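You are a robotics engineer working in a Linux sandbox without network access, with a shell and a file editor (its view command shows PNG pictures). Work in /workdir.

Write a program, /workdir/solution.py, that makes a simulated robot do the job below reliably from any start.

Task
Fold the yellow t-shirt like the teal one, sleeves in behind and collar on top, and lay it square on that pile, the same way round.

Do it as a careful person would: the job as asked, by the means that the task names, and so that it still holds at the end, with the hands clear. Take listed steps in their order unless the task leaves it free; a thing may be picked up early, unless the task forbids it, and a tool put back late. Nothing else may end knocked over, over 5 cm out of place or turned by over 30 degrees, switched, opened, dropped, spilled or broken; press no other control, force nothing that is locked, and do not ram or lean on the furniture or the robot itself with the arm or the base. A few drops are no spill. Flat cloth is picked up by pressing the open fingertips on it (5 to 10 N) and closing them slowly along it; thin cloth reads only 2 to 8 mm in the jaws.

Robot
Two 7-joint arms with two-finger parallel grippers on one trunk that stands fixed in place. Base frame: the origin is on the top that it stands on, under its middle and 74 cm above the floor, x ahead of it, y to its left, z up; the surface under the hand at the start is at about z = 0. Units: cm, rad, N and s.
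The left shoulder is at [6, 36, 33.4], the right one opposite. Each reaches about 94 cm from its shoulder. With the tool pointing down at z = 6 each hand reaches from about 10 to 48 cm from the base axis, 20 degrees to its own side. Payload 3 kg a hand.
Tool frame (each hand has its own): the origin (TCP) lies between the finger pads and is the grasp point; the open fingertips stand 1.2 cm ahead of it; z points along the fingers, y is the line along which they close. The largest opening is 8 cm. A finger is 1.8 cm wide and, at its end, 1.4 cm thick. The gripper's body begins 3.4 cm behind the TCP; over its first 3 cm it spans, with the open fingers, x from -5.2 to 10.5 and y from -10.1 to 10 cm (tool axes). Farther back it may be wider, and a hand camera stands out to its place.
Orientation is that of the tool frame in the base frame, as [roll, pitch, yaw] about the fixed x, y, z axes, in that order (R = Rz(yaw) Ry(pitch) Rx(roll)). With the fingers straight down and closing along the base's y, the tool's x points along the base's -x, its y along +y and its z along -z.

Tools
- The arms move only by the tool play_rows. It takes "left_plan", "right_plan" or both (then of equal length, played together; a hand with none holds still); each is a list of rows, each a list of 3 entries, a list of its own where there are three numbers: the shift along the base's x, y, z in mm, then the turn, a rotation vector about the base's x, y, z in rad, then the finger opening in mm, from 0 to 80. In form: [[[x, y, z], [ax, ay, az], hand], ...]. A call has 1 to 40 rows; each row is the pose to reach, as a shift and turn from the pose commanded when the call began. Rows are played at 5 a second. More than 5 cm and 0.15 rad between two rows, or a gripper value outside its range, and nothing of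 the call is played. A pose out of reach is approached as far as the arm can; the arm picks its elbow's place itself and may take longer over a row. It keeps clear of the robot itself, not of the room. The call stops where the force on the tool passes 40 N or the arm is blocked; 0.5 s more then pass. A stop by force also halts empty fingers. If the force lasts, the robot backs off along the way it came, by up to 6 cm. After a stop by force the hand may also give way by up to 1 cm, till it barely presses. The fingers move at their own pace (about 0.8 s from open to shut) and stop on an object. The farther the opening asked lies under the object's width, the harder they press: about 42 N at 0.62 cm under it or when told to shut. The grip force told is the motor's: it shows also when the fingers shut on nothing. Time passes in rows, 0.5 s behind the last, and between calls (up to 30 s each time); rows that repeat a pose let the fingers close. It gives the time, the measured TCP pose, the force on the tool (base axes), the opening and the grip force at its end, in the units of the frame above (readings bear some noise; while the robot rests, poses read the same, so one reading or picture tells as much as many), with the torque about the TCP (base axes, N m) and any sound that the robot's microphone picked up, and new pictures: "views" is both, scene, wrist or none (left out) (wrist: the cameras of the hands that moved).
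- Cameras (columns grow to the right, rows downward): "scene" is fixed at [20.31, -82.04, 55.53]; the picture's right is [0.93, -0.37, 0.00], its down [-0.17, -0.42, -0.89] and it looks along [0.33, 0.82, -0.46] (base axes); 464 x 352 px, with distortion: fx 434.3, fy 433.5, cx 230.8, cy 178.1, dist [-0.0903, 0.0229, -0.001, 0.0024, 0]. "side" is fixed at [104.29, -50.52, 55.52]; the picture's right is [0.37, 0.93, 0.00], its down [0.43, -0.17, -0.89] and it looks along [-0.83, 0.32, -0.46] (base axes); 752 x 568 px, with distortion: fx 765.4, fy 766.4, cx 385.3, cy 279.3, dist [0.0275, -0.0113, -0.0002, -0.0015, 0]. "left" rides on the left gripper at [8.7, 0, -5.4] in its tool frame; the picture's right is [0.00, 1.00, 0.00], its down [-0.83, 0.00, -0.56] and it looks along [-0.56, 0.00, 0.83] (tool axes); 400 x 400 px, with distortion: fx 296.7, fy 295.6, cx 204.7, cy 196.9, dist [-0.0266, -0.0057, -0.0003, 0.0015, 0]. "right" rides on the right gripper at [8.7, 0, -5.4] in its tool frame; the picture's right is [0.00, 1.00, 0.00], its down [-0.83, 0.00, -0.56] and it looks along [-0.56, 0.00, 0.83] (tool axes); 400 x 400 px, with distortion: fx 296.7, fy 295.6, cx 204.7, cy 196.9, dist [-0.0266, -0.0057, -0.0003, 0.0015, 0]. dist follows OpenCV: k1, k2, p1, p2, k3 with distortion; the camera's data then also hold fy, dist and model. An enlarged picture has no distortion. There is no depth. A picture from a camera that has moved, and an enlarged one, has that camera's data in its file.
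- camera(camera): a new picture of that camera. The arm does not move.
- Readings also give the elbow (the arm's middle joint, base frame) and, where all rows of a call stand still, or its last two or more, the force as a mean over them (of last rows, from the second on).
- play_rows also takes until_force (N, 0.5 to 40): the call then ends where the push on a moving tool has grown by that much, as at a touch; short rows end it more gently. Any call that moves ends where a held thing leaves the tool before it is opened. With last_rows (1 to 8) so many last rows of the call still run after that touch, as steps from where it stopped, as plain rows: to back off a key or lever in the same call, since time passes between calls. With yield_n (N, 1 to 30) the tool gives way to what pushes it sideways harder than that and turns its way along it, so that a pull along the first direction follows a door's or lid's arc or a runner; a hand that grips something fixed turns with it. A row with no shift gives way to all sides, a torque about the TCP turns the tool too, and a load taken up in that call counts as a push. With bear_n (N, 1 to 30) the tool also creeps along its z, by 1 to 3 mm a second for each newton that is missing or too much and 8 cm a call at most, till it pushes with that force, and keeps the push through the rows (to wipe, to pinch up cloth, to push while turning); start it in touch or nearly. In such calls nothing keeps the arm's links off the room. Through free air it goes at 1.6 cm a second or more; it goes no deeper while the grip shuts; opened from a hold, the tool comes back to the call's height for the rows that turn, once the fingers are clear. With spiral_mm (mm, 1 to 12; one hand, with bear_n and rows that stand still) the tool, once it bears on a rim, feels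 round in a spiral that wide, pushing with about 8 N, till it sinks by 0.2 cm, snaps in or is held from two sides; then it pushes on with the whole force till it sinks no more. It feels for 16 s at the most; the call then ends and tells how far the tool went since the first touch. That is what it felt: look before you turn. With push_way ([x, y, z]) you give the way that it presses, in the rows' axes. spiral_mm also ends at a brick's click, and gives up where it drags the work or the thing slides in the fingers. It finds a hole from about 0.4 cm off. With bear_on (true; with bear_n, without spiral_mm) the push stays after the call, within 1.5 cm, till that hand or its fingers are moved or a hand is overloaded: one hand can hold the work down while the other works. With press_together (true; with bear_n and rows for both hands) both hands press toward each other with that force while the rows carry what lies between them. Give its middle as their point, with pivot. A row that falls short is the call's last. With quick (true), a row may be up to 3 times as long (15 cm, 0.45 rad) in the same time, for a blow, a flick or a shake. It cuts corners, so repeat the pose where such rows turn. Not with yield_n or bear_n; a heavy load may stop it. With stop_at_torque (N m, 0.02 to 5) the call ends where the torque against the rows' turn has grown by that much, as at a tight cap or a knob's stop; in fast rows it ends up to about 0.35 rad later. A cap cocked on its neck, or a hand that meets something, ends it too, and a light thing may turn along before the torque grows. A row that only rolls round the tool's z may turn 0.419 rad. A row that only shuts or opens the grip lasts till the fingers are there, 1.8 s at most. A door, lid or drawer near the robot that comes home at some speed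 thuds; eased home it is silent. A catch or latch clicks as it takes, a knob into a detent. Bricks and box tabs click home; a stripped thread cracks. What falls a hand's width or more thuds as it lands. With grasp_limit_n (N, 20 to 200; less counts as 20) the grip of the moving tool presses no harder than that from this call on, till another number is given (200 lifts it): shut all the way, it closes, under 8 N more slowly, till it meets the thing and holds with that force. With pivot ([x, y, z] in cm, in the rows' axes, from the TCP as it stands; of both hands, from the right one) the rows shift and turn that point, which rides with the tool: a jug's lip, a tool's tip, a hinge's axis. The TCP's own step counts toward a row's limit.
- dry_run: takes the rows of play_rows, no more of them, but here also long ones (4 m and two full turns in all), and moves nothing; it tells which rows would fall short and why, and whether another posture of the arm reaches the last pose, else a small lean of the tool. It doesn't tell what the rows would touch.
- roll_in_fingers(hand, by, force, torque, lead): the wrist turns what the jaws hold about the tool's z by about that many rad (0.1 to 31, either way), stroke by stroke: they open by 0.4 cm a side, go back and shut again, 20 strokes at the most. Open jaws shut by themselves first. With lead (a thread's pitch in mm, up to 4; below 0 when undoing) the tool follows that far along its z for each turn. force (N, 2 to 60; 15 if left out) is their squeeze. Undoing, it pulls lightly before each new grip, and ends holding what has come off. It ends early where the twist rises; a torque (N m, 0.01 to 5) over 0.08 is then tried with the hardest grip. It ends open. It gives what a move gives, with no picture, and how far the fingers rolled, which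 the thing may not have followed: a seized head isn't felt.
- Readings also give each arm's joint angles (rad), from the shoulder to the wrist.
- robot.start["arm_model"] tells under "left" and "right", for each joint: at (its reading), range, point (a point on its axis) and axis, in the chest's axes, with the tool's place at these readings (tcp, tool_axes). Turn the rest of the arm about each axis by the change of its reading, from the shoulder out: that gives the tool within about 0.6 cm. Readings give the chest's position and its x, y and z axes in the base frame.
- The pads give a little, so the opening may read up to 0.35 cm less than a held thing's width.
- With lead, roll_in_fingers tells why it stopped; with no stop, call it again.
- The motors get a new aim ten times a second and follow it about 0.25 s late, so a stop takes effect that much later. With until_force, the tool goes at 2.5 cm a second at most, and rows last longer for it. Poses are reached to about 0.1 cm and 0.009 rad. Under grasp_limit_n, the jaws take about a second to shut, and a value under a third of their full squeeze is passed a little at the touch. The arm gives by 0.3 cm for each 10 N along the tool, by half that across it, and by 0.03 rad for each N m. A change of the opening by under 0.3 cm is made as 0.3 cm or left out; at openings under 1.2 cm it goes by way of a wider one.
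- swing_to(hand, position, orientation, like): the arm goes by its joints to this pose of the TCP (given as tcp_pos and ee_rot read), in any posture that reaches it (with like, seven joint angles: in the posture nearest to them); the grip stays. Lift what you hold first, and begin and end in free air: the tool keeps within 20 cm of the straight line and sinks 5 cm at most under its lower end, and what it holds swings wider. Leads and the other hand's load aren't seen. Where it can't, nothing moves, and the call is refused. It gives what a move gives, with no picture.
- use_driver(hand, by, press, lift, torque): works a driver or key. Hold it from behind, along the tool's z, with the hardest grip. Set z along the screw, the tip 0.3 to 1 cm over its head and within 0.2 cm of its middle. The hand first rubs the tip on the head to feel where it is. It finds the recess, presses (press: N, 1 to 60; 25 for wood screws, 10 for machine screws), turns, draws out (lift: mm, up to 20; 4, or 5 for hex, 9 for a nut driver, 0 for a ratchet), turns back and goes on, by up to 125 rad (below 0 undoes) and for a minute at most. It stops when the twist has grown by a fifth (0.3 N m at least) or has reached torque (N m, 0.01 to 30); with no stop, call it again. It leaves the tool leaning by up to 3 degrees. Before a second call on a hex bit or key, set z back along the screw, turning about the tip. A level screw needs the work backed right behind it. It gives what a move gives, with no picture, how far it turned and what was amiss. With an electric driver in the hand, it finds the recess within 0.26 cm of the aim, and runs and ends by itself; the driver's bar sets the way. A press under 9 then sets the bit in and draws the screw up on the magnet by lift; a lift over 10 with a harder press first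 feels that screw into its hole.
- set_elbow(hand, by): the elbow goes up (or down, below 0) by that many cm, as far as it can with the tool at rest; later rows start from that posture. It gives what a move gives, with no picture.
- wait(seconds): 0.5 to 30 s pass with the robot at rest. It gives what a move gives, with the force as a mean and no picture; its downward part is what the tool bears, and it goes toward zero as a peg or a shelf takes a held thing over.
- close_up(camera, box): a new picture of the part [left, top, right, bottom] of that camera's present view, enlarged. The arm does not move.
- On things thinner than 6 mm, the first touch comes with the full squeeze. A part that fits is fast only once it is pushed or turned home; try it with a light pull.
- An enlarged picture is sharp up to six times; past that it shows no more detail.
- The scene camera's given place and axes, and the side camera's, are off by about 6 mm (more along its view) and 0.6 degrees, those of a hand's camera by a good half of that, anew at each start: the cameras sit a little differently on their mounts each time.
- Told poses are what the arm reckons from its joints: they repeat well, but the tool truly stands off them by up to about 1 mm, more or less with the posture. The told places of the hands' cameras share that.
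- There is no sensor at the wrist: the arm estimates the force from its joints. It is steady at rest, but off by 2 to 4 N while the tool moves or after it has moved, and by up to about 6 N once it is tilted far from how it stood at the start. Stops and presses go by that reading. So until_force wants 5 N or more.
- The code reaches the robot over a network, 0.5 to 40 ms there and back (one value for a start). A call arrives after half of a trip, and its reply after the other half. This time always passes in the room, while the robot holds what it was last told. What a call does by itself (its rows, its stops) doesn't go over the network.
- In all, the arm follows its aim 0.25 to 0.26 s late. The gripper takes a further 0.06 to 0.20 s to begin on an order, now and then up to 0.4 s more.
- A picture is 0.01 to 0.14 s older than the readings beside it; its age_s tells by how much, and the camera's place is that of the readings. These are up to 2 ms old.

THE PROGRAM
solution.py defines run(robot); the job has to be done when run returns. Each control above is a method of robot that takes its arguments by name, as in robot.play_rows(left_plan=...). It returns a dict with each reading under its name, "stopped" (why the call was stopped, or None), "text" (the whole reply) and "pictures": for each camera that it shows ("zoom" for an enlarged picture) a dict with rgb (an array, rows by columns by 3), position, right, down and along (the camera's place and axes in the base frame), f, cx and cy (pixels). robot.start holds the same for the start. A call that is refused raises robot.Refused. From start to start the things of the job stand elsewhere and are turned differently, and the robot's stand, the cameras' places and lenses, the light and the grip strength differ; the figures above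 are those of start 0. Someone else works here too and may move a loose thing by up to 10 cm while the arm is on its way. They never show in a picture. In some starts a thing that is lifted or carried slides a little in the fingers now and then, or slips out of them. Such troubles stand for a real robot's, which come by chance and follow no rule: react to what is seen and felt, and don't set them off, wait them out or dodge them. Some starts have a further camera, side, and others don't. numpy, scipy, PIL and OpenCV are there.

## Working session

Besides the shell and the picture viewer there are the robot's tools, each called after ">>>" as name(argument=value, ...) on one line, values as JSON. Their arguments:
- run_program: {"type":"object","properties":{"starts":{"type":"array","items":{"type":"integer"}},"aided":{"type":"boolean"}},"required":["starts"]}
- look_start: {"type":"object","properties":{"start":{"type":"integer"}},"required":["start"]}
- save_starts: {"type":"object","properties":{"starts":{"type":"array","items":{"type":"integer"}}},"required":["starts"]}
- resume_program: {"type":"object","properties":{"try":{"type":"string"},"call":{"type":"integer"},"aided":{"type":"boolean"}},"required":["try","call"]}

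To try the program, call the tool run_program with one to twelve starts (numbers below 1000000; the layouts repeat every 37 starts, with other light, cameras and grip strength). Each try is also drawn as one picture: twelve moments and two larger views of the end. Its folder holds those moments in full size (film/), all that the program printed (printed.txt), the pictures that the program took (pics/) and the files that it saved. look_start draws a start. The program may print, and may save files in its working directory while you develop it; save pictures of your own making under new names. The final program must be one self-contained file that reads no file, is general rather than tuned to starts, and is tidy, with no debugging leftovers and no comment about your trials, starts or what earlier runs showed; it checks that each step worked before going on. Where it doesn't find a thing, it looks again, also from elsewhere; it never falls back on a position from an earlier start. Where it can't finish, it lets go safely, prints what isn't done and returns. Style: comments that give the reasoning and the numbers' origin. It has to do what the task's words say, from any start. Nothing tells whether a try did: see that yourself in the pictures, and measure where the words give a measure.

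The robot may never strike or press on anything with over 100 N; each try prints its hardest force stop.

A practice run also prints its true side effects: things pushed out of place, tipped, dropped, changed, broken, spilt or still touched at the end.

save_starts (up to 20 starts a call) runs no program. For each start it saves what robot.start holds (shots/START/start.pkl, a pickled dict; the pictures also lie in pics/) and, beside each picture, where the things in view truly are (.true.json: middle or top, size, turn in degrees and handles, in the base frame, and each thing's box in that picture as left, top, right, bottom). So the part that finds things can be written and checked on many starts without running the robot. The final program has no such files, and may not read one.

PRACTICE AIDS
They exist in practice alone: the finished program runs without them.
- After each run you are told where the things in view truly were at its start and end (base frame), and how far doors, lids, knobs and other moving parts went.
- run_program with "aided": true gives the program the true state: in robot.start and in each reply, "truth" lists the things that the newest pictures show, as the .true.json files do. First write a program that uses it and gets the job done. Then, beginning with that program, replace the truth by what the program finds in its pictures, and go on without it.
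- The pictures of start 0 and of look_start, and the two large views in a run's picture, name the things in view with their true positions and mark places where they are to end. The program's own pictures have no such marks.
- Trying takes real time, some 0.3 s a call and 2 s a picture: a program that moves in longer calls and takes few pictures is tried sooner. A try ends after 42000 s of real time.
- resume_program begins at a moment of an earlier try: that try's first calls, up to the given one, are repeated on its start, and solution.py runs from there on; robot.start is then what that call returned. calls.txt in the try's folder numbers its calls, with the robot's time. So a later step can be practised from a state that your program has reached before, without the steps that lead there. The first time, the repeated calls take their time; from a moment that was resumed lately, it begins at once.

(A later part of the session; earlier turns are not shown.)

```bash
cd /workdir && for s in 1 2 5 6 8 10 13 16 23 34 0 3; do echo "== $s"; grep -v "^m[0-9]\|TRUTH\|TEAL\|PICS\|^     |\|^   dry\|^   clash\|^  side\|^  face\|^area" runs/015_start$s/log.txt | cut -c1-170 | awk '!/swing refused/{print}' | head -60; done | head -420
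```

```text
== 1
variant 9.45 0.6 (40, 1.3, 7, 2.8)
room [68.0, 30.0, 38.0, 39.0] [50.06, 17.85] 144
tops [] corners [(1.04, [19.3, 43.0]), (1.29, [25.9, 20.3]), (1.3, [34.8, 42.0]), (1.32, [19.0, 25.6])]
CONE [32.75, 41.25] by hem False
sites wide {'left': [0.7, 0.7, 0.8], 'right': [0.8, 0.8, 0.9]}
sites side {'left': [2.8, 2.8, 3.2], 'right': [3.4, 3.6, 3.8]}
sites cone {'left': [0.1, 0.1, 0.1], 'right': [0.3, 0.3, 0.3]}
plan cost 1.81 extra 1.75 tries 0 swings 1
plan cost 0.83 extra 0.79 tries 0 swings 1
WIDE [20.52, 38.22] 170 sleeve hand left laycost 0.0
stretch lacking 0.0
tops [(0.16, 1), (0.34, -1)] corners [(1.03, [15.0, 13.2])]
plan cost 5.5 extra 4.68 tries 1 swings 1
SIDE berth [24.0, 4.0] 130 -1 drag 14 rough 1 flap on top True
stretch lacking 0.17
tops [(0.11, 1)] corners [(0.22, [30.6, -18.6]), (0.24, [50.4, -2.1]), (0.66, [3.5, 14.0])]
plan cost 3.26 extra 2.61 tries 1 swings 1
SIDE berth [24.0, 4.0] 130 -1 drag 14 rough 0 flap on top True
half-laid flaw 0.18 worst 0.39 near [9.5, 9.5, 9.5, 9.5, 9.6, 9.5, 9.5, 9.6, 9.5, 9.6, 9.5, 9.6] bottom [-43.0, -43.1, -42.8, -42.9, -43.0, -43.1, -43.1] far [16.4, 16.5,
plan cost 0.29 extra 0.0 tries 1 swings 2
strip collar 0.09 [-0.01, 0.02] 0.0 edges [[9.3, 9.4, 9.3, 9.4, 9.4, 9.3, 9.4, 9.5, 9.4, 9.3, 9.4, 9.5], [9.3, 9.3, 9.4, 9.3, 9.4, 9.3, 9.4, 9.3, 9.4, 9.4, 9.3, 9.4]] bot
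plan cost 1.94 extra 0.0 tries 29 swings 2
packet flaw 0.08 size [18.03, 21.83] min [-9.0, -11.2] widths [16.9, 17.3, 17.6, 17.8, 18.0, 18.0]
pile 0.07 (array([50.1, 17.9]), np.float64(143.9))
plan cost 0.2 extra 0.17 tries 0 swings 1
TRANSFER [3.39, 0.0] (40, 1.3, 7, 2.8)
placed [-8.92, -11.16] [9.13, 10.75] fit [(0.08, [0.0, 0.0], -0.01), (0.3, [0.0, -0.6], 3.13)]
== 2
variant 15.0 0.6 (34, 1.0, 3, 2.4)
room [58.0, 30.0, 20.0, 39.0] [43.73, 11.14] 134
tops [] corners [(0.92, [19.5, 42.2]), (1.07, [34.5, 37.3]), (1.22, [22.2, 18.4]), (1.23, [15.7, 25.5])]
CONE [33.5, 36.5] by hem False
sites wide {'left': [1.1, 1.1, 1.1], 'right': [1.3, 1.4, 1.4]}
sites side {'left': [4.3, 4.4, 4.6], 'right': [4.6, 4.7, 5.0]}
sites cone {'left': [0.1, 0.1, 0.1], 'right': [0.4, 0.4, 0.4]}
plan cost 2.76 extra 2.71 tries 0 swings 1
plan cost 1.21 extra 0.98 tries 0 swings 1
WIDE [27.0, 18.0] 180 sleeve hand left laycost 0.0
stretch lacking 0.01
tops [(0.22, 1), (0.37, -1)] corners [(1.09, [26.0, -7.6])]
plan cost 6.57 extra 5.93 tries 0 swings 1
SIDE berth [20.0, 4.0] 120 -1 drag 14 rough 1 flap on top True
stretch lacking -0.03
half-laid flaw 0.15 worst 0.32 near [9.4, 9.4, 9.5, 9.4, 9.4, 9.4, 9.4, 9.5, 9.4, 9.5, 9.4, 9.5] bottom [-43.2, -43.1, -43.2, -43.1, -43.0, -43.0, -43.1] far [16.3, 16.2,
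plan cost 0.16 extra 0.0 tries 0 swings 1
strip collar 0.12 [0.06, 0.13] 0.0 edges [[9.4, 9.4, 9.4, 9.4, 9.5, 9.4, 9.5, 9.4, 9.4, 9.4, 9.4, 9.4], [9.4, 9.5, 9.4, 9.4, 9.4, 9.4, 9.5, 9.4, 9.4, 9.5, 9.5, 9.4]] bott
SETBACK the arms have no way for the next step
strip collar 0.1 [0.04, -0.27] -0.0 edges [[9.4, 9.4, 9.4, 9.4, 9.5, 9.4, 9.5, 9.4, 9.4, 9.3, 9.4, 9.4], [9.4, 9.4, 9.5, 9.4, 9.4, 9.4, 9.4, 9.4, 9.5, 9.4, 9.5, 9.4]] bot
SETBACK the arms have no way for the next step
strip collar 0.09 [0.19, -0.34] -0.01 edges [[9.4, 9.5, 9.4, 9.4, 9.5, 9.4, 9.4, 9.4, 9.4, 9.4, 9.4, 9.4], [9.3, 9.4, 9.4, 9.4, 9.4, 9.4, 9.4, 9.4, 9.4, 9.4, 9.4, 9.4]] b
SETBACK the arms have no way for the next step
strip collar 0.09 [0.04, 0.15] -0.01 edges [[9.5, 9.5, 9.4, 9.4, 9.5, 9.4, 9.5, 9.4, 9.5, 9.4, 9.4, 9.4], [9.5, 9.5, 9.3, 9.4, 9.5, 9.4, 9.5, 9.4, 9.4, 9.4, 9.5, 9.4]] bo
SETBACK the arms have no way for the next step
strip collar 0.1 [0.0, -0.02] -0.0 edges [[9.5, 9.4, 9.5, 9.5, 9.4, 9.4, 9.5, 9.5, 9.4, 9.4, 9.4, 9.5], [9.4, 9.5, 9.4, 9.4, 9.3, 9.5, 9.4, 9.4, 9.5, 9.4, 9.5, 9.5]] bott
SETBACK the arms have no way for the next step
strip collar 0.08 [-0.07, -0.25] 0.0 edges [[9.4, 9.5, 9.4, 9.4, 9.5, 9.4, 9.4, 9.4, 9.3, 9.4, 9.4, 9.5], [9.4, 9.5, 9.4, 9.4, 9.3, 9.4, 9.4, 9.5, 9.4, 9.4, 9.4, 9.5]] bo
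SETBACK the arms have no way for the next step
strip collar 0.09 [0.03, -0.3] -0.0 edges [[9.5, 9.4, 9.4, 9.4, 9.4, 9.4, 9.4, 9.4, 9.4, 9.4, 9.4, 9.4], [9.3, 9.4, 9.4, 9.4, 9.4, 9.4, 9.4, 9.4, 9.4, 9.4, 9.5, 9.4]] bot
SETBACK the arms have no way for the next step
strip collar 0.09 [0.07, 0.15] -0.01 edges [[9.5, 9.5, 9.5, 9.4, 9.5, 9.4, 9.5, 9.4, 9.5, 9.4, 9.4, 9.4], [9.4, 9.5, 9.4, 9.5, 9.4, 9.4, 9.5, 9.4, 9.5, 9.4, 9.5, 9.4]] bo
SETBACK the arms have no way for the next step
== 5
variant 15.0 1.2 (40, 1.3, 7, 2.8)
room [83.0, 35.0, 20.0, 34.0] [57.47, 30.15] 141
tops [] corners [(0.94, [25.6, 57.9]), (1.11, [41.3, 55.3]), (1.31, [23.7, 40.6]), (1.33, [30.7, 34.5])]
CONE [40.0, 54.25] by hem False
sites wide {'left': [0.4, 0.4, 0.4], 'right': [0.3, 0.4, 0.4]}
sites side {'left': [2.4, 2.7, 2.7], 'right': [1.2, 1.6, 2.0]}
sites cone {'left': [0.0, 0.0, 0.0], 'right': [0.1, 0.1, 0.1]}
plan cost 1.37 extra 1.37 tries 0 swings 1
plan cost 0.46 extra 0.38 tries 0 swings 1
WIDE [27.39, 27.15] 130 sleeve hand left laycost 0.0
stretch lacking 0.08
tops [(0.07, 1), (0.36, -1)] corners [(1.14, [7.0, 11.4])]
plan cost 4.4 extra 4.15 tries 1 swings 2
SIDE berth [28.0, 14.0] 210 1 drag 14 rough 1 flap on top False
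stretch lacking 0.09
tops [(0.08, -1)] corners [(0.21, [54.8, 10.6]), (0.37, [41.2, 32.5]), (0.74, [5.2, 11.8])]
plan cost 2.3 extra 2.16 tries 0 swings 1
SIDE berth [28.0, 14.0] 210 1 drag 14 rough 0 flap on top True
tops [(0.06, -1), (0.37, 1)] corners [(0.24, [54.8, 10.7]), (0.38, [41.3, 32.5])]
plan cost 1.46 extra 1.32 tries 0 swings 1
SIDE berth [28.0, 14.0] 210 1 drag 14 rough 0 flap on top True
half-laid flaw 0.11 worst 0.23 near [9.6, 9.6, 9.6, 9.5, 9.6, 9.6, 9.6, 9.6, 9.7, 9.6, 9.6, 9.6] bottom [-43.2, -42.7, -43.0, -43.0, -43.1, -43.0, -43.1] far [16.3, 16.4,
plan cost 0.03 extra 0.0 tries 0 swings 1
strip collar 0.09 [-0.04, 0.18] -0.0 edges [[9.4, 9.4, 9.4, 9.4, 9.4, 9.4, 9.4, 9.5, 9.4, 9.5, 9.4, 9.4], [9.5, 9.4, 9.5, 9.4, 9.5, 9.4, 9.4, 9.4, 9.5, 9.5, 9.5, 9.5]] bo
plan cost 1.02 extra 0.0 tries 6 swings 1
packet flaw 0.09 size [18.08, 21.83] min [-9.03, -11.18] widths [17.0, 17.4, 17.7, 17.8, 17.9, 17.8]
pile 0.07 (array([57.5, 30.2]), np.float64(140.6))
plan cost 0.23 extra 0.1 tries 0 swings 1
TRANSFER [1.93, 0.0] (40, 1.3, 7, 2.8)
placed [-9.05, -11.16] [9.01, 10.73] fit [(0.07, [-0.0, 0.0], 0.0), (0.31, [-0.0, -0.6], -3.14)]
== 6
variant 9.45 0.6 (34, 1.0, 3, 2.4)
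room [82.0, 35.0, 20.0, 34.0] [58.41, 31.28] 139
tops [] corners [(0.85, [24.6, 57.8]), (0.99, [40.2, 57.0]), (1.25, [24.1, 41.6]), (1.31, [32.2, 35.7])]
CONE [38.75, 56.0] by hem False
sites wide {'left': [0.3, 0.4, 0.4], 'right': [0.2, 0.3, 0.3]}
sites side {'left': [2.3, 2.5, 2.5], 'right': [1.4, 1.4, 1.6]}
sites cone {'left': [0.0, 0.0, 0.0], 'right': [0.1, 0.1, 0.1]}
plan cost 1.27 extra 1.27 tries 0 swings 1
plan cost 0.36 extra 0.28 tries 0 swings 1
WIDE [27.39, 27.15] 130 sleeve hand left laycost 0.0
stretch lacking 0.0
tops [] corners [(0.18, [34.4, -6.0]), (0.28, [59.1, 14.5]), (0.43, [9.2, 13.2]), (0.7, [44.7, 43.0])]
CONE [34.55, -4.17] by hem True
plan cost 0.93 extra 0.8 tries 0 swings 1
plan cost 0.32 extra 0.25 tries 0 swings 1
WIDE [24.85, 28.61] 140 sleeve hand right laycost 0.0
stretch lacking -0.05
tops [(0.09, -1), (0.34, 1)] corners [(1.17, [40.8, 49.0])]
plan cost 3.81 extra 3.57 tries 2 swings 1
SIDE berth [28.0, 14.0] 220 1 drag 14 rough 1 flap on top True
stretch lacking 0.07
half-laid flaw 0.09 worst 0.19 near [9.5, 9.4, 9.3, 9.4, 9.3, 9.4, 9.4, 9.5, 9.4, 9.5, 9.6, 9.5] bottom [-43.0, -42.9, -43.0, -43.1, -43.0, -43.1, -43.2] far [16.3, 16.4,
plan cost 0.02 extra 0.0 tries 0 swings 1
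strip collar 0.1 [0.12, -0.32] 0.0 edges [[9.3, 9.4, 9.3, 9.4, 9.3, 9.4, 9.3, 9.4, 9.4, 9.3, 9.4, 9.4], [9.4, 9.3, 9.4, 9.4, 9.4, 9.4, 9.3, 9.4, 9.3, 9.4, 9.3, 9.3]] bott
plan cost 0.57 extra 0.0 tries 0 swings 1
SETBACK an arm fell short
packet flaw 0.85 size [18.67, 42.08] min [-9.3, -21.1] widths [18.5, 18.6, 18.5, 18.5, 18.6, 18.5]
tops [] corners [(0.26, [38.5, 34.7]), (0.27, [50.1, 20.3]), (0.69, [6.3, 7.7]), (0.72, [18.3, -6.4])]
CONE [38.3, 32.83] by hem True
plan cost 0.9 extra 0.8 tries 0 swings 1
plan cost 0.32 extra 0.25 tries 0 swings 1
WIDE [24.85, 28.61] 140 sleeve hand right laycost 0.0
stretch lacking 0.06
tops [(0.09, -1), (0.33, 1)] corners [(1.18, [40.7, 48.9])]
plan cost 3.81 extra 3.56 tries 2 swings 1
SIDE berth [28.0, 14.0] 220 1 drag 14 rough 1 flap on top True
stretch lacking -0.03
half-laid flaw 0.08 worst 0.18 near [9.4, 9.4, 9.3, 9.4, 9.3, 9.4, 9.5, 9.5, 9.5, 9.5, 9.4, 9.5] bottom [-43.1, -42.9, -43.0, -43.1, -43.2, -42.9, -43.1] far [16.3, 16.4,
plan cost 0.02 extra 0.0 tries 0 swings 1
strip collar 0.1 [-0.04, -0.43] 0.01 edges [[9.3, 9.4, 9.3, 9.4, 9.3, 9.4, 9.3, 9.4, 9.3, 9.4, 9.4, 9.4], [9.4, 9.2, 9.3, 9.4, 9.4, 9.4, 9.3, 9.4, 9.3, 9.4, 9.3, 9.4]] bo
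plan cost 1.41 extra 0.0 tries 10 swings 1
packet flaw 0.06 size [18.01, 21.83] min [-9.02, -11.17] widths [17.0, 17.3, 17.6, 17.7, 18.0, 17.9]
pile 0.07 (array([58.4, 31.3]), np.float64(139.1))
plan cost 0.16 extra 0.09 tries 0 swings 1
TRANSFER [1.73, 0.0] (34, 1.0, 3, 2.4)
placed [-9.02, -11.15] [9.07, 10.82] fit [(0.06, [0.0, 0.0], 0.0), (0.3, [0.0, -0.7], -3.14)]
== 8
variant 15.0 0.6 (40, 1.3, 3, 2.8)
room [68.0, 30.0, 38.0, 39.0] [46.77, 13.87] 142
tops [] corners [(0.92, [18.3, 45.0]), (1.19, [21.0, 28.3]), (1.19, [34.0, 47.0]), (1.27, [29.7, 24.1])]
CONE [32.25, 46.0] by hem False
sites wide {'left': [0.6, 0.6, 0.6], 'right': [1.0, 1.1, 1.1]}
sites side {'left': [3.4, 3.4, 3.8], 'right': [3.2, 3.6, 3.9]}
sites cone {'left': [0.1, 0.1, 0.1], 'right': [0.2, 0.3, 0.3]}
plan cost 2.03 extra 1.98 tries 0 swings 1
plan cost 0.67 extra 0.63 tries 0 swings 1
WIDE [22.52, 34.22] 170 sleeve hand left laycost 0.0
stretch lacking -0.0
tops [(0.15, 1), (0.35, -1)] corners [(1.12, [17.0, 9.2])]
plan cost 5.55 extra 5.0 tries 0 swings 1
SIDE berth [22.0, 4.0] 120 -1 drag 14 rough 1 flap on top True
stretch lacking 0.02
half-laid flaw 0.14 worst 0.31 near [9.4, 9.5, 9.5, 9.4, 9.4, 9.4, 9.4, 9.5, 9.4, 9.5, 9.4, 9.4] bottom [-43.1, -43.1, -43.0, -43.2, -43.1, -43.2, -43.1] far [16.4, 16.6,
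plan cost 0.12 extra 0.0 tries 0 swings 1
strip collar 0.08 [0.04, 0.17] -0.0 edges [[9.4, 9.4, 9.4, 9.4, 9.4, 9.4, 9.4, 9.4, 9.4, 9.4, 9.5, 9.4], [9.3, 9.4, 9.4, 9.4, 9.4, 9.5, 9.4, 9.3, 9.5, 9.4, 9.5, 9.4]] bot
plan cost 1.69 extra 0.0 tries 4 swings 3
packet flaw 0.08 size [18.06, 22.04] min [-9.05, -11.27] widths [16.9, 17.4, 17.7, 17.8, 17.9, 18.2]
pile 0.07 (array([46.8, 13.9]), np.float64(142.4))
plan cost 0.18 extra 0.14 tries 0 swings 1
TRANSFER [-2.75, 0.0] (40, 1.3, 3, 2.8)
placed [-8.93, -11.15] [9.11, 10.75] fit [(0.06, [0.0, 0.0], -0.0), (0.29, [0.0, -0.6], -3.14)]
== 10
variant 9.45 1.2 (34, 1.0, 3, 2.4)
room [82.0, 33.0, 21.0, 35.0] [51.97, 26.64] 147
tops [] corners [(0.97, [34.6, 62.9]), (1.05, [48.2, 53.5]), (1.18, [25.6, 48.4]), (1.26, [29.3, 39.2])]
CONE [46.0, 53.25] by hem False
sites wide {'left': [0.5, 0.7, 0.7], 'right': [0.7, 0.7, 0.8]}
sites side {'left': [5.3, 5.7, 5.8], 'right': [5.5, 5.8, 5.8]}
sites cone {'left': [0.0, 0.0, 0.0], 'right': [0.1, 0.2, 0.3]}
plan cost 2.96 extra 2.93 tries 0 swings 1
plan cost 0.63 extra 0.54 tries 0 swings 1
WIDE [29.82, 24.6] 120 sleeve hand left laycost 0.0
stretch lacking -0.02
SETBACK stopped in row 15 (left hand): the force on the tool passed its limit at 51 N (the readings are from after the stop); the commanded pose is now the measured one
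tops [] corners [(0.64, [27.6, -7.3]), (0.68, [18.8, -2.6]), (1.1, [39.2, 20.1]), (1.11, [45.1, 14.9])]
CONE [27.33, -5.64] by hem True
plan cost 2.98 extra 2.94 tries 0 swings 1
plan cost 0.69 extra 0.57 tries 0 swings 1
WIDE [29.82, 24.6] 120 sleeve hand left laycost 0.0
stretch lacking 0.01
SETBACK stopped in row 15 (left hand): the force on the tool passed its limit at 40 N (the readings are from after the stop); the commanded pose is now the measured one
tops [] corners [(0.62, [23.0, 25.0]), (0.64, [33.2, 25.3]), (1.15, [19.1, -3.1]), (1.16, [26.9, -4.3])]
CONE [24.11, 23.71] by hem True
plan cost 3.12 extra 2.95 tries 1 swings 1
plan cost 0.66 extra 0.54 tries 0 swings 1
WIDE [29.82, 24.6] 120 sleeve hand left laycost 0.0
stretch lacking 0.04
SETBACK stopped in row 14 (left hand): the force on the tool passed its limit at 40 N (the readings are from after the stop); the commanded pose is now the measured one
tops [] corners [(0.53, [27.6, 18.7]), (0.55, [37.4, 15.3]), (1.15, [21.3, -10.3]), (1.16, [14.4, -6.3])]
CONE [28.22, 17.07] by hem True
plan cost 3.11 extra 2.93 tries 0 swings 1
plan cost 0.68 extra 0.56 tries 0 swings 1
WIDE [29.82, 24.6] 120 sleeve hand left laycost 0.0
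stretch lacking 0.04
SETBACK stopped in row 14 (left hand): the force on the tool passed its limit at 40 N (the readings are from after the stop); the commanded pose is now the measured one
tops [] corners [(0.56, [21.4, 22.0]), (0.58, [31.4, 20.3]), (1.1, [12.6, -5.1]), (1.11, [20.1, -7.8])]
CONE [22.3, 20.48] by hem True
plan cost 3.13 extra 2.93 tries 0 swings 1
plan cost 0.68 extra 0.56 tries 0 swings 1
WIDE [29.82, 24.6] 120 sleeve hand left laycost 0.0
stretch lacking -0.07
SETBACK stopped in row 15 (left hand): the force on the tool passed its limit at 40 N (the readings are from after the stop); the commanded pose is now the measured one
tops [] corners [(0.58, [21.5, 21.9]), (0.59, [31.5, 20.3]), (1.06, [12.6, -5.2]), (1.07, [20.0, -7.8])]
CONE [22.33, 20.46] by hem True
plan cost 3.13 extra 2.93 tries 0 swings 1
plan cost 0.68 extra 0.56 tries 0 swings 1
WIDE [29.82, 24.6] 120 sleeve hand left laycost 0.0
stretch lacking 0.11
SETBACK stopped in row 14 (left hand): the force on the tool passed its limit at 40 N (the readings are from after the stop); the commanded pose is now the measured one
== 13
variant 9.45 0.6 (40, 1.3, 7, 2.8)
room [62.0, 29.0, 35.0, 40.0] [45.94, 11.13] 141
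tops [] corners [(0.89, [22.8, 44.1]), (1.13, [38.4, 42.3]), (1.24, [21.5, 27.8]), (1.35, [28.6, 21.4])]
CONE [36.75, 41.5] by hem False
sites wide {'left': [0.7, 0.7, 0.8], 'right': [1.1, 1.1, 1.2]}
sites side {'left': [3.3, 3.4, 3.7], 'right': [3.4, 3.8, 3.8]}
sites cone {'left': [0.1, 0.1, 0.1], 'right': [0.2, 0.3, 0.3]}
plan cost 2.06 extra 2.01 tries 0 swings 1
plan cost 0.85 extra 0.75 tries 0 swings 1
WIDE [29.0, 18.0] 180 sleeve hand left laycost 0.0
stretch lacking -0.01
tops [(0.24, 1), (0.36, -1)] corners [(1.04, [28.0, -7.5])]
plan cost 5.96 extra 5.69 tries 0 swings 1
SIDE berth [28.0, 24.0] 60 -1 drag 14 rough 1 flap on top True
stretch lacking -0.08
tops [(0.13, 1)] corners [(0.18, [9.0, 10.2]), (0.27, [31.3, -2.7]), (0.69, [30.3, 46.9])]
plan cost 3.64 extra 3.49 tries 0 swings 1
SIDE berth [28.0, 24.0] 60 -1 drag 14 rough 0 flap on top True
half-laid flaw 0.13 worst 0.29 near [9.6, 9.6, 9.6, 9.6, 9.6, 9.6, 9.6, 9.5, 9.5, 9.6, 9.5, 9.6] bottom [-43.1, -43.0, -43.0, -43.1, -43.1, -43.1, -43.1] far [16.3, 16.4,
plan cost 0.1 extra 0.0 tries 0 swings 1
strip collar 0.09 [-0.05, 0.07] 0.0 edges [[9.4, 9.4, 9.8, 9.5, 9.4, 9.5, 9.5, 9.4, 9.5, 9.4, 9.5, 9.5], [9.4, 9.5, 9.4, 9.4, 9.4, 9.4, 9.4, 9.4, 9.5, 9.4, 9.4, 9.4]] bot
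SETBACK the arms have no way for the next step
strip collar 0.08 [-0.09, -0.25] 0.01 edges [[9.3, 9.4, 10.0, 9.1, 9.3, 9.5, 9.5, 9.4, 9.5, 9.5, 9.4, 9.4], [9.5, 9.4, 9.5, 9.5, 9.5, 9.4, 9.5, 9.4, 9.4, 9.4, 9.4, 9.4]] 
SETBACK the arms have no way for the next step
strip collar 0.07 [-0.04, 0.15] 0.01 edges [[9.4, 9.3, 9.9, 9.1, 9.4, 9.4, 9.4, 9.4, 9.4, 9.5, 9.4, 9.5], [9.5, 9.5, 9.5, 9.4, 9.4, 9.4, 9.5, 9.4, 9.5, 9.4, 9.4, 9.4]] bo
SETBACK the arms have no way for the next step
strip collar 0.07 [-0.01, -0.32] 0.0 edges [[9.3, 9.4, 9.9, 9.5, 9.3, 9.5, 9.4, 9.4, 9.3, 9.5, 9.4, 9.4], [9.5, 9.5, 9.5, 9.5, 9.5, 9.4, 9.5, 9.5, 9.3, 9.5, 9.4, 9.4]] bo
SETBACK the arms have no way for the next step
strip collar 0.06 [-0.03, -0.21] 0.0 edges [[9.3, 9.4, 9.9, 9.5, 9.4, 9.5, 9.6, 9.5, 9.5, 9.4, 9.4, 9.5], [9.4, 9.5, 9.5, 9.5, 9.4, 9.4, 9.6, 9.4, 9.4, 9.4, 9.4, 9.4]] bo
SETBACK the arms have no way for the next step
strip collar 0.08 [-0.04, 0.18] 0.0 edges [[9.4, 9.4, 9.9, 9.1, 9.4, 9.4, 9.5, 9.4, 9.4, 9.4, 9.4, 9.4], [9.5, 9.4, 9.5, 9.5, 9.5, 9.4, 9.5, 9.4, 9.4, 9.5, 9.4, 9.5]] bot
SETBACK the arms have no way for the next step
== 16
variant 9.45 1.2 (40, 1.3, 3, 2.8)
room [68.0, 30.0, 17.0, 39.0] [48.33, 17.16] 137
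tops [] corners [(1.09, [18.5, 43.9]), (1.12, [34.4, 44.1]), (1.27, [19.9, 26.6]), (1.36, [28.1, 21.8])]
CONE [33.75, 42.75] by hem False
sites wide {'left': [0.7, 0.7, 0.8], 'right': [0.9, 0.9, 0.9]}
sites side {'left': [3.0, 3.4, 3.4], 'right': [3.9, 4.1, 4.3]}
sites cone {'left': [0.1, 0.1, 0.1], 'right': [0.3, 0.4, 0.4]}
plan cost 1.92 extra 1.87 tries 0 swings 1
plan cost 0.82 extra 0.75 tries 0 swings 1
WIDE [21.0, 32.0] 180 sleeve hand left laycost 0.0
stretch lacking -0.1
tops [(0.2, 1), (0.34, -1)] corners [(1.06, [20.0, 6.4])]
plan cost 5.64 extra 4.73 tries 1 swings 1
SIDE berth [24.0, 4.0] 130 -1 drag 14 rough 1 flap on top True
stretch lacking -0.0
half-laid flaw 0.13 worst 0.28 near [9.5, 9.5, 9.5, 9.5, 9.4, 9.5, 9.4, 9.5, 9.4, 9.5, 9.5, 9.5] bottom [-43.0, -43.1, -43.0, -43.0, -43.0, -42.9, -43.1] far [16.4, 16.5,
plan cost 0.32 extra 0.0 tries 1 swings 2
strip collar 0.07 [-0.13, -0.74] -0.0 edges [[9.3, 9.4, 9.5, 9.4, 9.4, 9.3, 9.4, 9.4, 9.4, 9.4, 9.5, 9.4], [9.4, 9.3, 9.4, 9.3, 9.4, 9.5, 9.5, 9.4, 9.4, 9.4, 9.5, 9.4]] b
plan cost 1.97 extra 0.0 tries 30 swings 2
packet flaw 0.06 size [17.99, 21.76] min [-9.0, -11.14] widths [16.9, 17.4, 17.6, 17.8, 18.0, 18.0]
pile 0.07 (array([48.3, 17.2]), np.float64(136.6))
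plan cost 0.18 extra 0.16 tries 0 swings 1
TRANSFER [3.26, 0.0] (40, 1.3, 3, 2.8)
placed [-8.99, -11.14] [9.08, 10.8] fit [(0.07, [0.0, 0.0], 0.0), (0.29, [0.0, -0.6], 3.14)]
== 23
variant 15.0 1.2 (46, 1.5, 5, 3.2)
room [68.0, 29.0, 37.0, 40.0] [49.19, 18.14] 143
tops [] corners [(1.15, [26.5, 45.6]), (1.26, [42.3, 42.6]), (1.35, [30.9, 22.1]), (1.38, [24.3, 29.3])]
CONE [40.75, 41.25] by hem False
sites wide {'left': [0.7, 0.7, 0.8], 'right': [0.9, 0.9, 0.9]}
sites side {'left': [2.7, 2.7, 3.1], 'right': [2.8, 3.2, 3.2]}
sites cone {'left': [0.1, 0.1, 0.1], 'right': [0.2, 0.3, 0.3]}
plan cost 1.79 extra 1.73 tries 0 swings 1
plan cost 0.85 extra 0.79 tries 0 swings 1
WIDE [19.0, 34.0] 180 sleeve hand left laycost 0.0
stretch lacking 0.1
tops [(0.2, 1), (0.35, -1)] corners [(1.15, [18.0, 8.5])]
plan cost 5.59 extra 4.9 tries 2 swings 1
SIDE berth [26.0, 6.0] 130 -1 drag 9 rough 1 flap on top True
stretch lacking -0.01
tops [(0.12, 1)] corners [(0.21, [52.4, 0.0]), (0.23, [32.6, -16.6]), (0.67, [5.5, 16.0])]
plan cost 3.51 extra 2.78 tries 3 swings 1
SIDE berth [26.0, 6.0] 130 -1 drag 9 rough 0 flap on top True
half-laid flaw 0.16 worst 0.35 near [9.4, 9.4, 9.3, 9.4, 9.3, 9.4, 9.5, 9.3, 9.4, 9.4, 9.4, 9.5] bottom [-43.1, -43.1, -43.0, -43.1, -43.0, -43.1, -42.9] far [16.5, 16.4,
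plan cost 0.14 extra 0.0 tries 0 swings 1
strip collar 0.09 [-0.13, -0.4] 0.01 edges [[9.4, 9.4, 9.3, 9.4, 9.5, 9.4, 9.4, 9.5, 9.4, 9.4, 9.3, 9.4], [9.4, 9.4, 9.3, 9.4, 9.4, 9.5, 9.4, 9.4, 9.4, 9.4, 9.5, 9.5]] bo
plan cost 0.6 extra 0.0 tries 0 swings 1
packet flaw 0.07 size [18.03, 21.77] min [-9.02, -11.12] widths [16.9, 17.4, 17.6, 17.7, 18.0, 18.1]
pile 0.07 (array([49.2, 18.2]), np.float64(142.5))
plan cost 0.19 extra 0.17 tries 0 swings 1
TRANSFER [3.37, 0.0] (46, 1.5, 5, 3.2)
placed [-9.01, -11.13] [9.12, 10.77] fit [(0.06, [0.0, 0.0], -0.0), (0.3, [0.0, -0.6], 3.14)]
== 34
variant 9.45 1.2 (34, 1.0, 3, 2.4)
room [68.0, 34.0, 21.0, 35.0] [44.22, 18.32] 141
tops [] corners [(0.94, [23.9, 51.5]), (1.08, [37.7, 43.7]), (1.16, [15.8, 36.5]), (1.33, [20.2, 27.6])]
CONE [36.0, 42.75] by hem False
sites wide {'left': [0.7, 0.7, 0.7], 'right': [1.2, 1.4, 1.5]}
sites side {'left': [8.7, 8.8, 9.1], 'right': [10.1, 10.4, 10.6]}
sites cone {'left': [0.1, 0.1, 0.1], 'right': [0.2, 0.2, 0.4]}
plan cost 4.73 extra 4.67 tries 0 swings 1
plan cost 0.8 extra 0.72 tries 0 swings 1
WIDE [21.0, 32.0] 180 sleeve hand left laycost 0.0
stretch lacking -0.01
tops [(0.17, 1), (0.36, -1)] corners [(1.11, [20.1, 6.3])]
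plan cost 11.14 extra 10.19 tries 1 swings 1
SIDE berth [18.0, 2.0] 100 -1 drag 14 rough 1 flap on top True
stretch lacking -0.02
half-laid flaw 0.11 worst 0.25 near [9.5, 9.5, 9.4, 9.4, 9.4, 9.4, 9.3, 9.3, 9.5, 9.4, 9.5, 9.4] bottom [-43.0, -43.1, -43.1, -43.1, -43.2, -43.1, -43.2] far [16.5, 16.3,
plan cost 0.17 extra 0.0 tries 0 swings 1
strip collar 0.07 [0.24, -0.16] -0.02 edges [[9.4, 9.5, 9.4, 9.5, 9.4, 9.4, 9.4, 9.4, 9.5, 9.4, 9.5, 9.5], [9.4, 9.4, 9.3, 9.3, 9.5, 9.4, 9.4, 9.4, 9.4, 9.4, 9.4, 9.3]] b
SETBACK the arms have no way for the next step
strip collar 0.09 [0.07, -0.14] -0.01 edges [[9.4, 9.4, 9.4, 9.5, 9.3, 9.5, 9.3, 9.4, 9.4, 9.4, 9.4, 9.4], [9.5, 9.4, 9.4, 9.4, 9.4, 9.3, 9.5, 9.5, 9.5, 9.5, 9.4, 9.4]] b
SETBACK the arms have no way for the next step
strip collar 0.08 [0.13, -0.13] -0.01 edges [[9.5, 9.4, 9.5, 9.5, 9.3, 9.4, 9.4, 9.4, 9.4, 9.4, 9.5, 9.4], [9.4, 9.4, 9.4, 9.3, 9.3, 9.3, 9.3, 9.4, 9.4, 9.4, 9.4, 9.4]] b
SETBACK the arms have no way for the next step
strip collar 0.07 [0.24, -0.13] -0.02 edges [[9.4, 9.4, 9.4, 9.5, 9.3, 9.5, 9.3, 9.4, 9.4, 9.5, 9.3, 9.4], [9.5, 9.4, 9.4, 9.4, 9.4, 9.3, 9.4, 9.4, 9.5, 9.5, 9.4, 9.4]] b
SETBACK the arms have no way for the next step
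strip collar 0.07 [0.15, -0.1] -0.01 edges [[9.4, 9.5, 9.4, 9.5, 9.3, 9.4, 9.3, 9.4, 9.4, 9.4, 9.5, 9.4], [9.4, 9.4, 9.4, 9.3, 9.3, 9.5, 9.5, 9.4, 9.4, 9.5, 9.4, 9.4]] bo
SETBACK the arms have no way for the next step
== 0
variant 9.45 0.6 (40, 1.3, 3, 2.8)
room [40.0, 35.0, 30.0, 77.0] [26.99, -47.62] 44
tops [] corners [(1.16, [44.1, -14.0]), (1.27, [51.9, -34.8]), (1.36, [58.8, -20.6]), (1.38, [35.0, -19.5])]
CONE [51.25, -33.0] by hem False
sites wide {'left': [0.1, 0.1, 0.2], 'right': [0.0, 0.0, 0.1]}
sites side {'left': [0.6, 0.6, 0.7], 'right': [0.5, 0.6, 0.7]}
sites cone {'left': [0.1, 0.1, 0.1], 'right': [0.0, 0.0, 0.0]}
plan cost 0.26 extra 0.26 tries 0 swings 1
plan cost 0.1 extra 0.09 tries 0 swings 1
WIDE [26.02, -31.82] 200 sleeve hand right laycost 0.0
stretch lacking 0.09
SETBACK stopped in row 15 (right hand): the force on the tool passed its limit at 40 N (the readings are from after the stop); the commanded pose is now the measured one
tops [] corners [(0.58, [27.5, -4.3]), (0.6, [35.3, 2.2]), (1.1, [42.7, -28.3]), (1.13, [49.5, -24.4])]
CONE [29.23, -4.6] by hem True
plan cost 0.28 extra 0.28 tries 0 swings 1
plan cost 0.2 extra 0.15 tries 0 swings 1
WIDE [26.02, -29.82] 200 sleeve hand right laycost 0.0
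stretch lacking 0.12
SETBACK stopped in row 14 (right hand): the force on the tool passed its limit at 40 N (the readings are from after the stop); the commanded pose is now the measured one
tops [] corners [(0.57, [36.9, -20.2]), (0.57, [26.9, -22.1]), (1.14, [36.0, 8.2]), (1.15, [27.8, 8.1])]
CONE [35.62, -19.08] by hem True
plan cost 0.28 extra 0.28 tries 0 swings 1
plan cost 0.2 extra 0.15 tries 0 swings 1
WIDE [26.02, -29.82] 200 sleeve hand right laycost 0.0
stretch lacking 0.07
SETBACK stopped in row 15 (right hand): the force on the tool passed its limit at 40 N (the readings are from after the stop); the commanded pose is now the measured one
tops [] corners [(0.63, [36.9, -20.2]), (0.64, [27.0, -22.1]), (1.11, [36.0, 8.2]), (1.11, [28.2, 8.1])]
CONE [35.56, -19.11] by hem True
plan cost 0.28 extra 0.28 tries 0 swings 1
plan cost 0.2 extra 0.15 tries 0 swings 1
WIDE [26.02, -29.82] 200 sleeve hand right laycost 0.0
stretch lacking -0.03
SETBACK stopped in row 15 (right hand): the force on the tool passed its limit at 40 N (the readings are from after the stop); the commanded pose is now the measured one
tops [] corners [(0.64, [27.0, -22.1]), (0.64, [36.9, -20.3]), (1.11, [28.1, 8.1]), (1.11, [36.0, 8.2])]
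CONE [28.32, -20.55] by hem True
plan cost 0.38 extra 0.26 tries 0 swings 1
plan cost 0.16 extra 0.13 tries 0 swings 1
WIDE [26.02, -29.82] 200 sleeve hand right laycost 0.0
stretch lacking -0.01
SETBACK stopped in row 15 (right hand): the force on the tool passed its limit at 40 N (the readings are from after the stop); the commanded pose is now the measured one
tops [] corners [(0.54, [42.8, -18.3]), (0.58, [34.0, -23.7]), (1.04, [32.1, 7.8]), (1.06, [24.7, 5.2])]
CONE [41.22, -17.77] by hem True
plan cost 0.28 extra 0.28 tries 0 swings 1
plan cost 0.2 extra 0.15 tries 0 swings 1
WIDE [26.02, -29.82] 200 sleeve hand right laycost 0.0
stretch lacking -0.06
== 3
variant 9.45 1.2 (46, 1.5, 5, 3.2)
room [40.0, 22.0, 29.0, 78.0] [34.5, -51.96] 42
tops [] corners [(1.18, [59.2, -35.7]), (1.29, [44.2, -18.8]), (1.49, [36.9, -27.2]), (1.69, [60.1, -19.1])]
CONE [57.75, -34.25] by hem False
sites wide {'left': [0.1, 0.3, 0.3], 'right': [0.0, 0.0, 0.1]}
sites side {'left': [0.6, 0.6, 0.7], 'right': [0.5, 0.6, 0.6]}
sites cone {'left': [0.1, 0.1, 0.1], 'right': [0.0, 0.0, 0.0]}
plan cost 0.28 extra 0.28 tries 0 swings 1
plan cost 0.1 extra 0.09 tries 0 swings 1
WIDE [26.02, -31.82] 200 sleeve hand right laycost 0.0
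stretch lacking -0.02
SETBACK stopped in row 15 (right hand): the force on the tool passed its limit at 49 N (the readings are from after the stop); the commanded pose is now the measured one
tops [] corners [(0.5, [35.4, 2.3]), (0.51, [27.6, -4.3]), (1.1, [49.4, -24.4]), (1.1, [42.7, -28.4])]
CONE [34.99, 0.25] by hem True
plan cost 0.32 extra 0.28 tries 0 swings 1
plan cost 0.23 extra 0.14 tries 0 swings 1
WIDE [26.02, -29.82] 200 sleeve hand right laycost 0.0
stretch lacking 0.03
SETBACK stopped in row 15 (right hand): the force on the tool passed its limit at 49 N (the readings are from after the stop); the commanded pose is now the measured one
tops [] corners [(0.57, [38.8, -18.4]), (0.59, [30.0, -23.8]), (1.08, [20.6, 5.2]), (1.1, [28.1, 7.8])]
CONE [37.22, -17.79] by hem True
plan cost 0.32 extra 0.28 tries 0 swings 1
plan cost 0.22 extra 0.14 tries 0 swings 1
WIDE [26.02, -29.82] 200 sleeve hand right laycost 0.0
stretch lacking -0.06
SETBACK stopped in row 15 (right hand): the force on the tool passed its limit at 46 N (the readings are from after the stop); the commanded pose is now the measured one
tops [] corners [(0.56, [38.9, -18.3]), (0.57, [30.0, -23.7]), (1.09, [20.7, 5.2]), (1.09, [28.2, 7.8])]
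CONE [37.26, -17.74] by hem True
plan cost 0.32 extra 0.28 tries 0 swings 1
plan cost 0.22 extra 0.14 tries 0 swings 1
WIDE [26.02, -29.82] 200 sleeve hand right laycost 0.0
stretch lacking -0.14
SETBACK stopped in row 15 (right hand): the force on the tool passed its limit at 54 N (the readings are from after the stop); the commanded pose is now the measured one
tops [] corners [(0.5, [38.8, -18.4]), (0.52, [29.9, -23.7]), (1.06, [20.7, 5.2]), (1.08, [28.1, 7.9])]
CONE [37.2, -17.84] by hem True
plan cost 0.32 extra 0.28 tries 0 swings 1
plan cost 0.22 extra 0.14 tries 0 swings 1
WIDE [26.02, -29.82] 200 sleeve hand right laycost 0.0
stretch lacking -0.04
SETBACK stopped in row 15 (right hand): the force on the tool passed its limit at 45 N (the readings are from after the stop); the commanded pose is now the measured one
tops [] corners [(0.63, [38.8, -18.4]), (0.67, [30.0, -23.7]), (1.06, [20.6, 5.2]), (1.09, [28.2, 7.9])]
CONE [37.18, -17.83] by hem True
plan cost 0.32 extra 0.28 tries 0 swings 1
plan cost 0.22 extra 0.14 tries 0 swings 1
WIDE [26.02, -29.82] 200 sleeve hand right laycost 0.0
```

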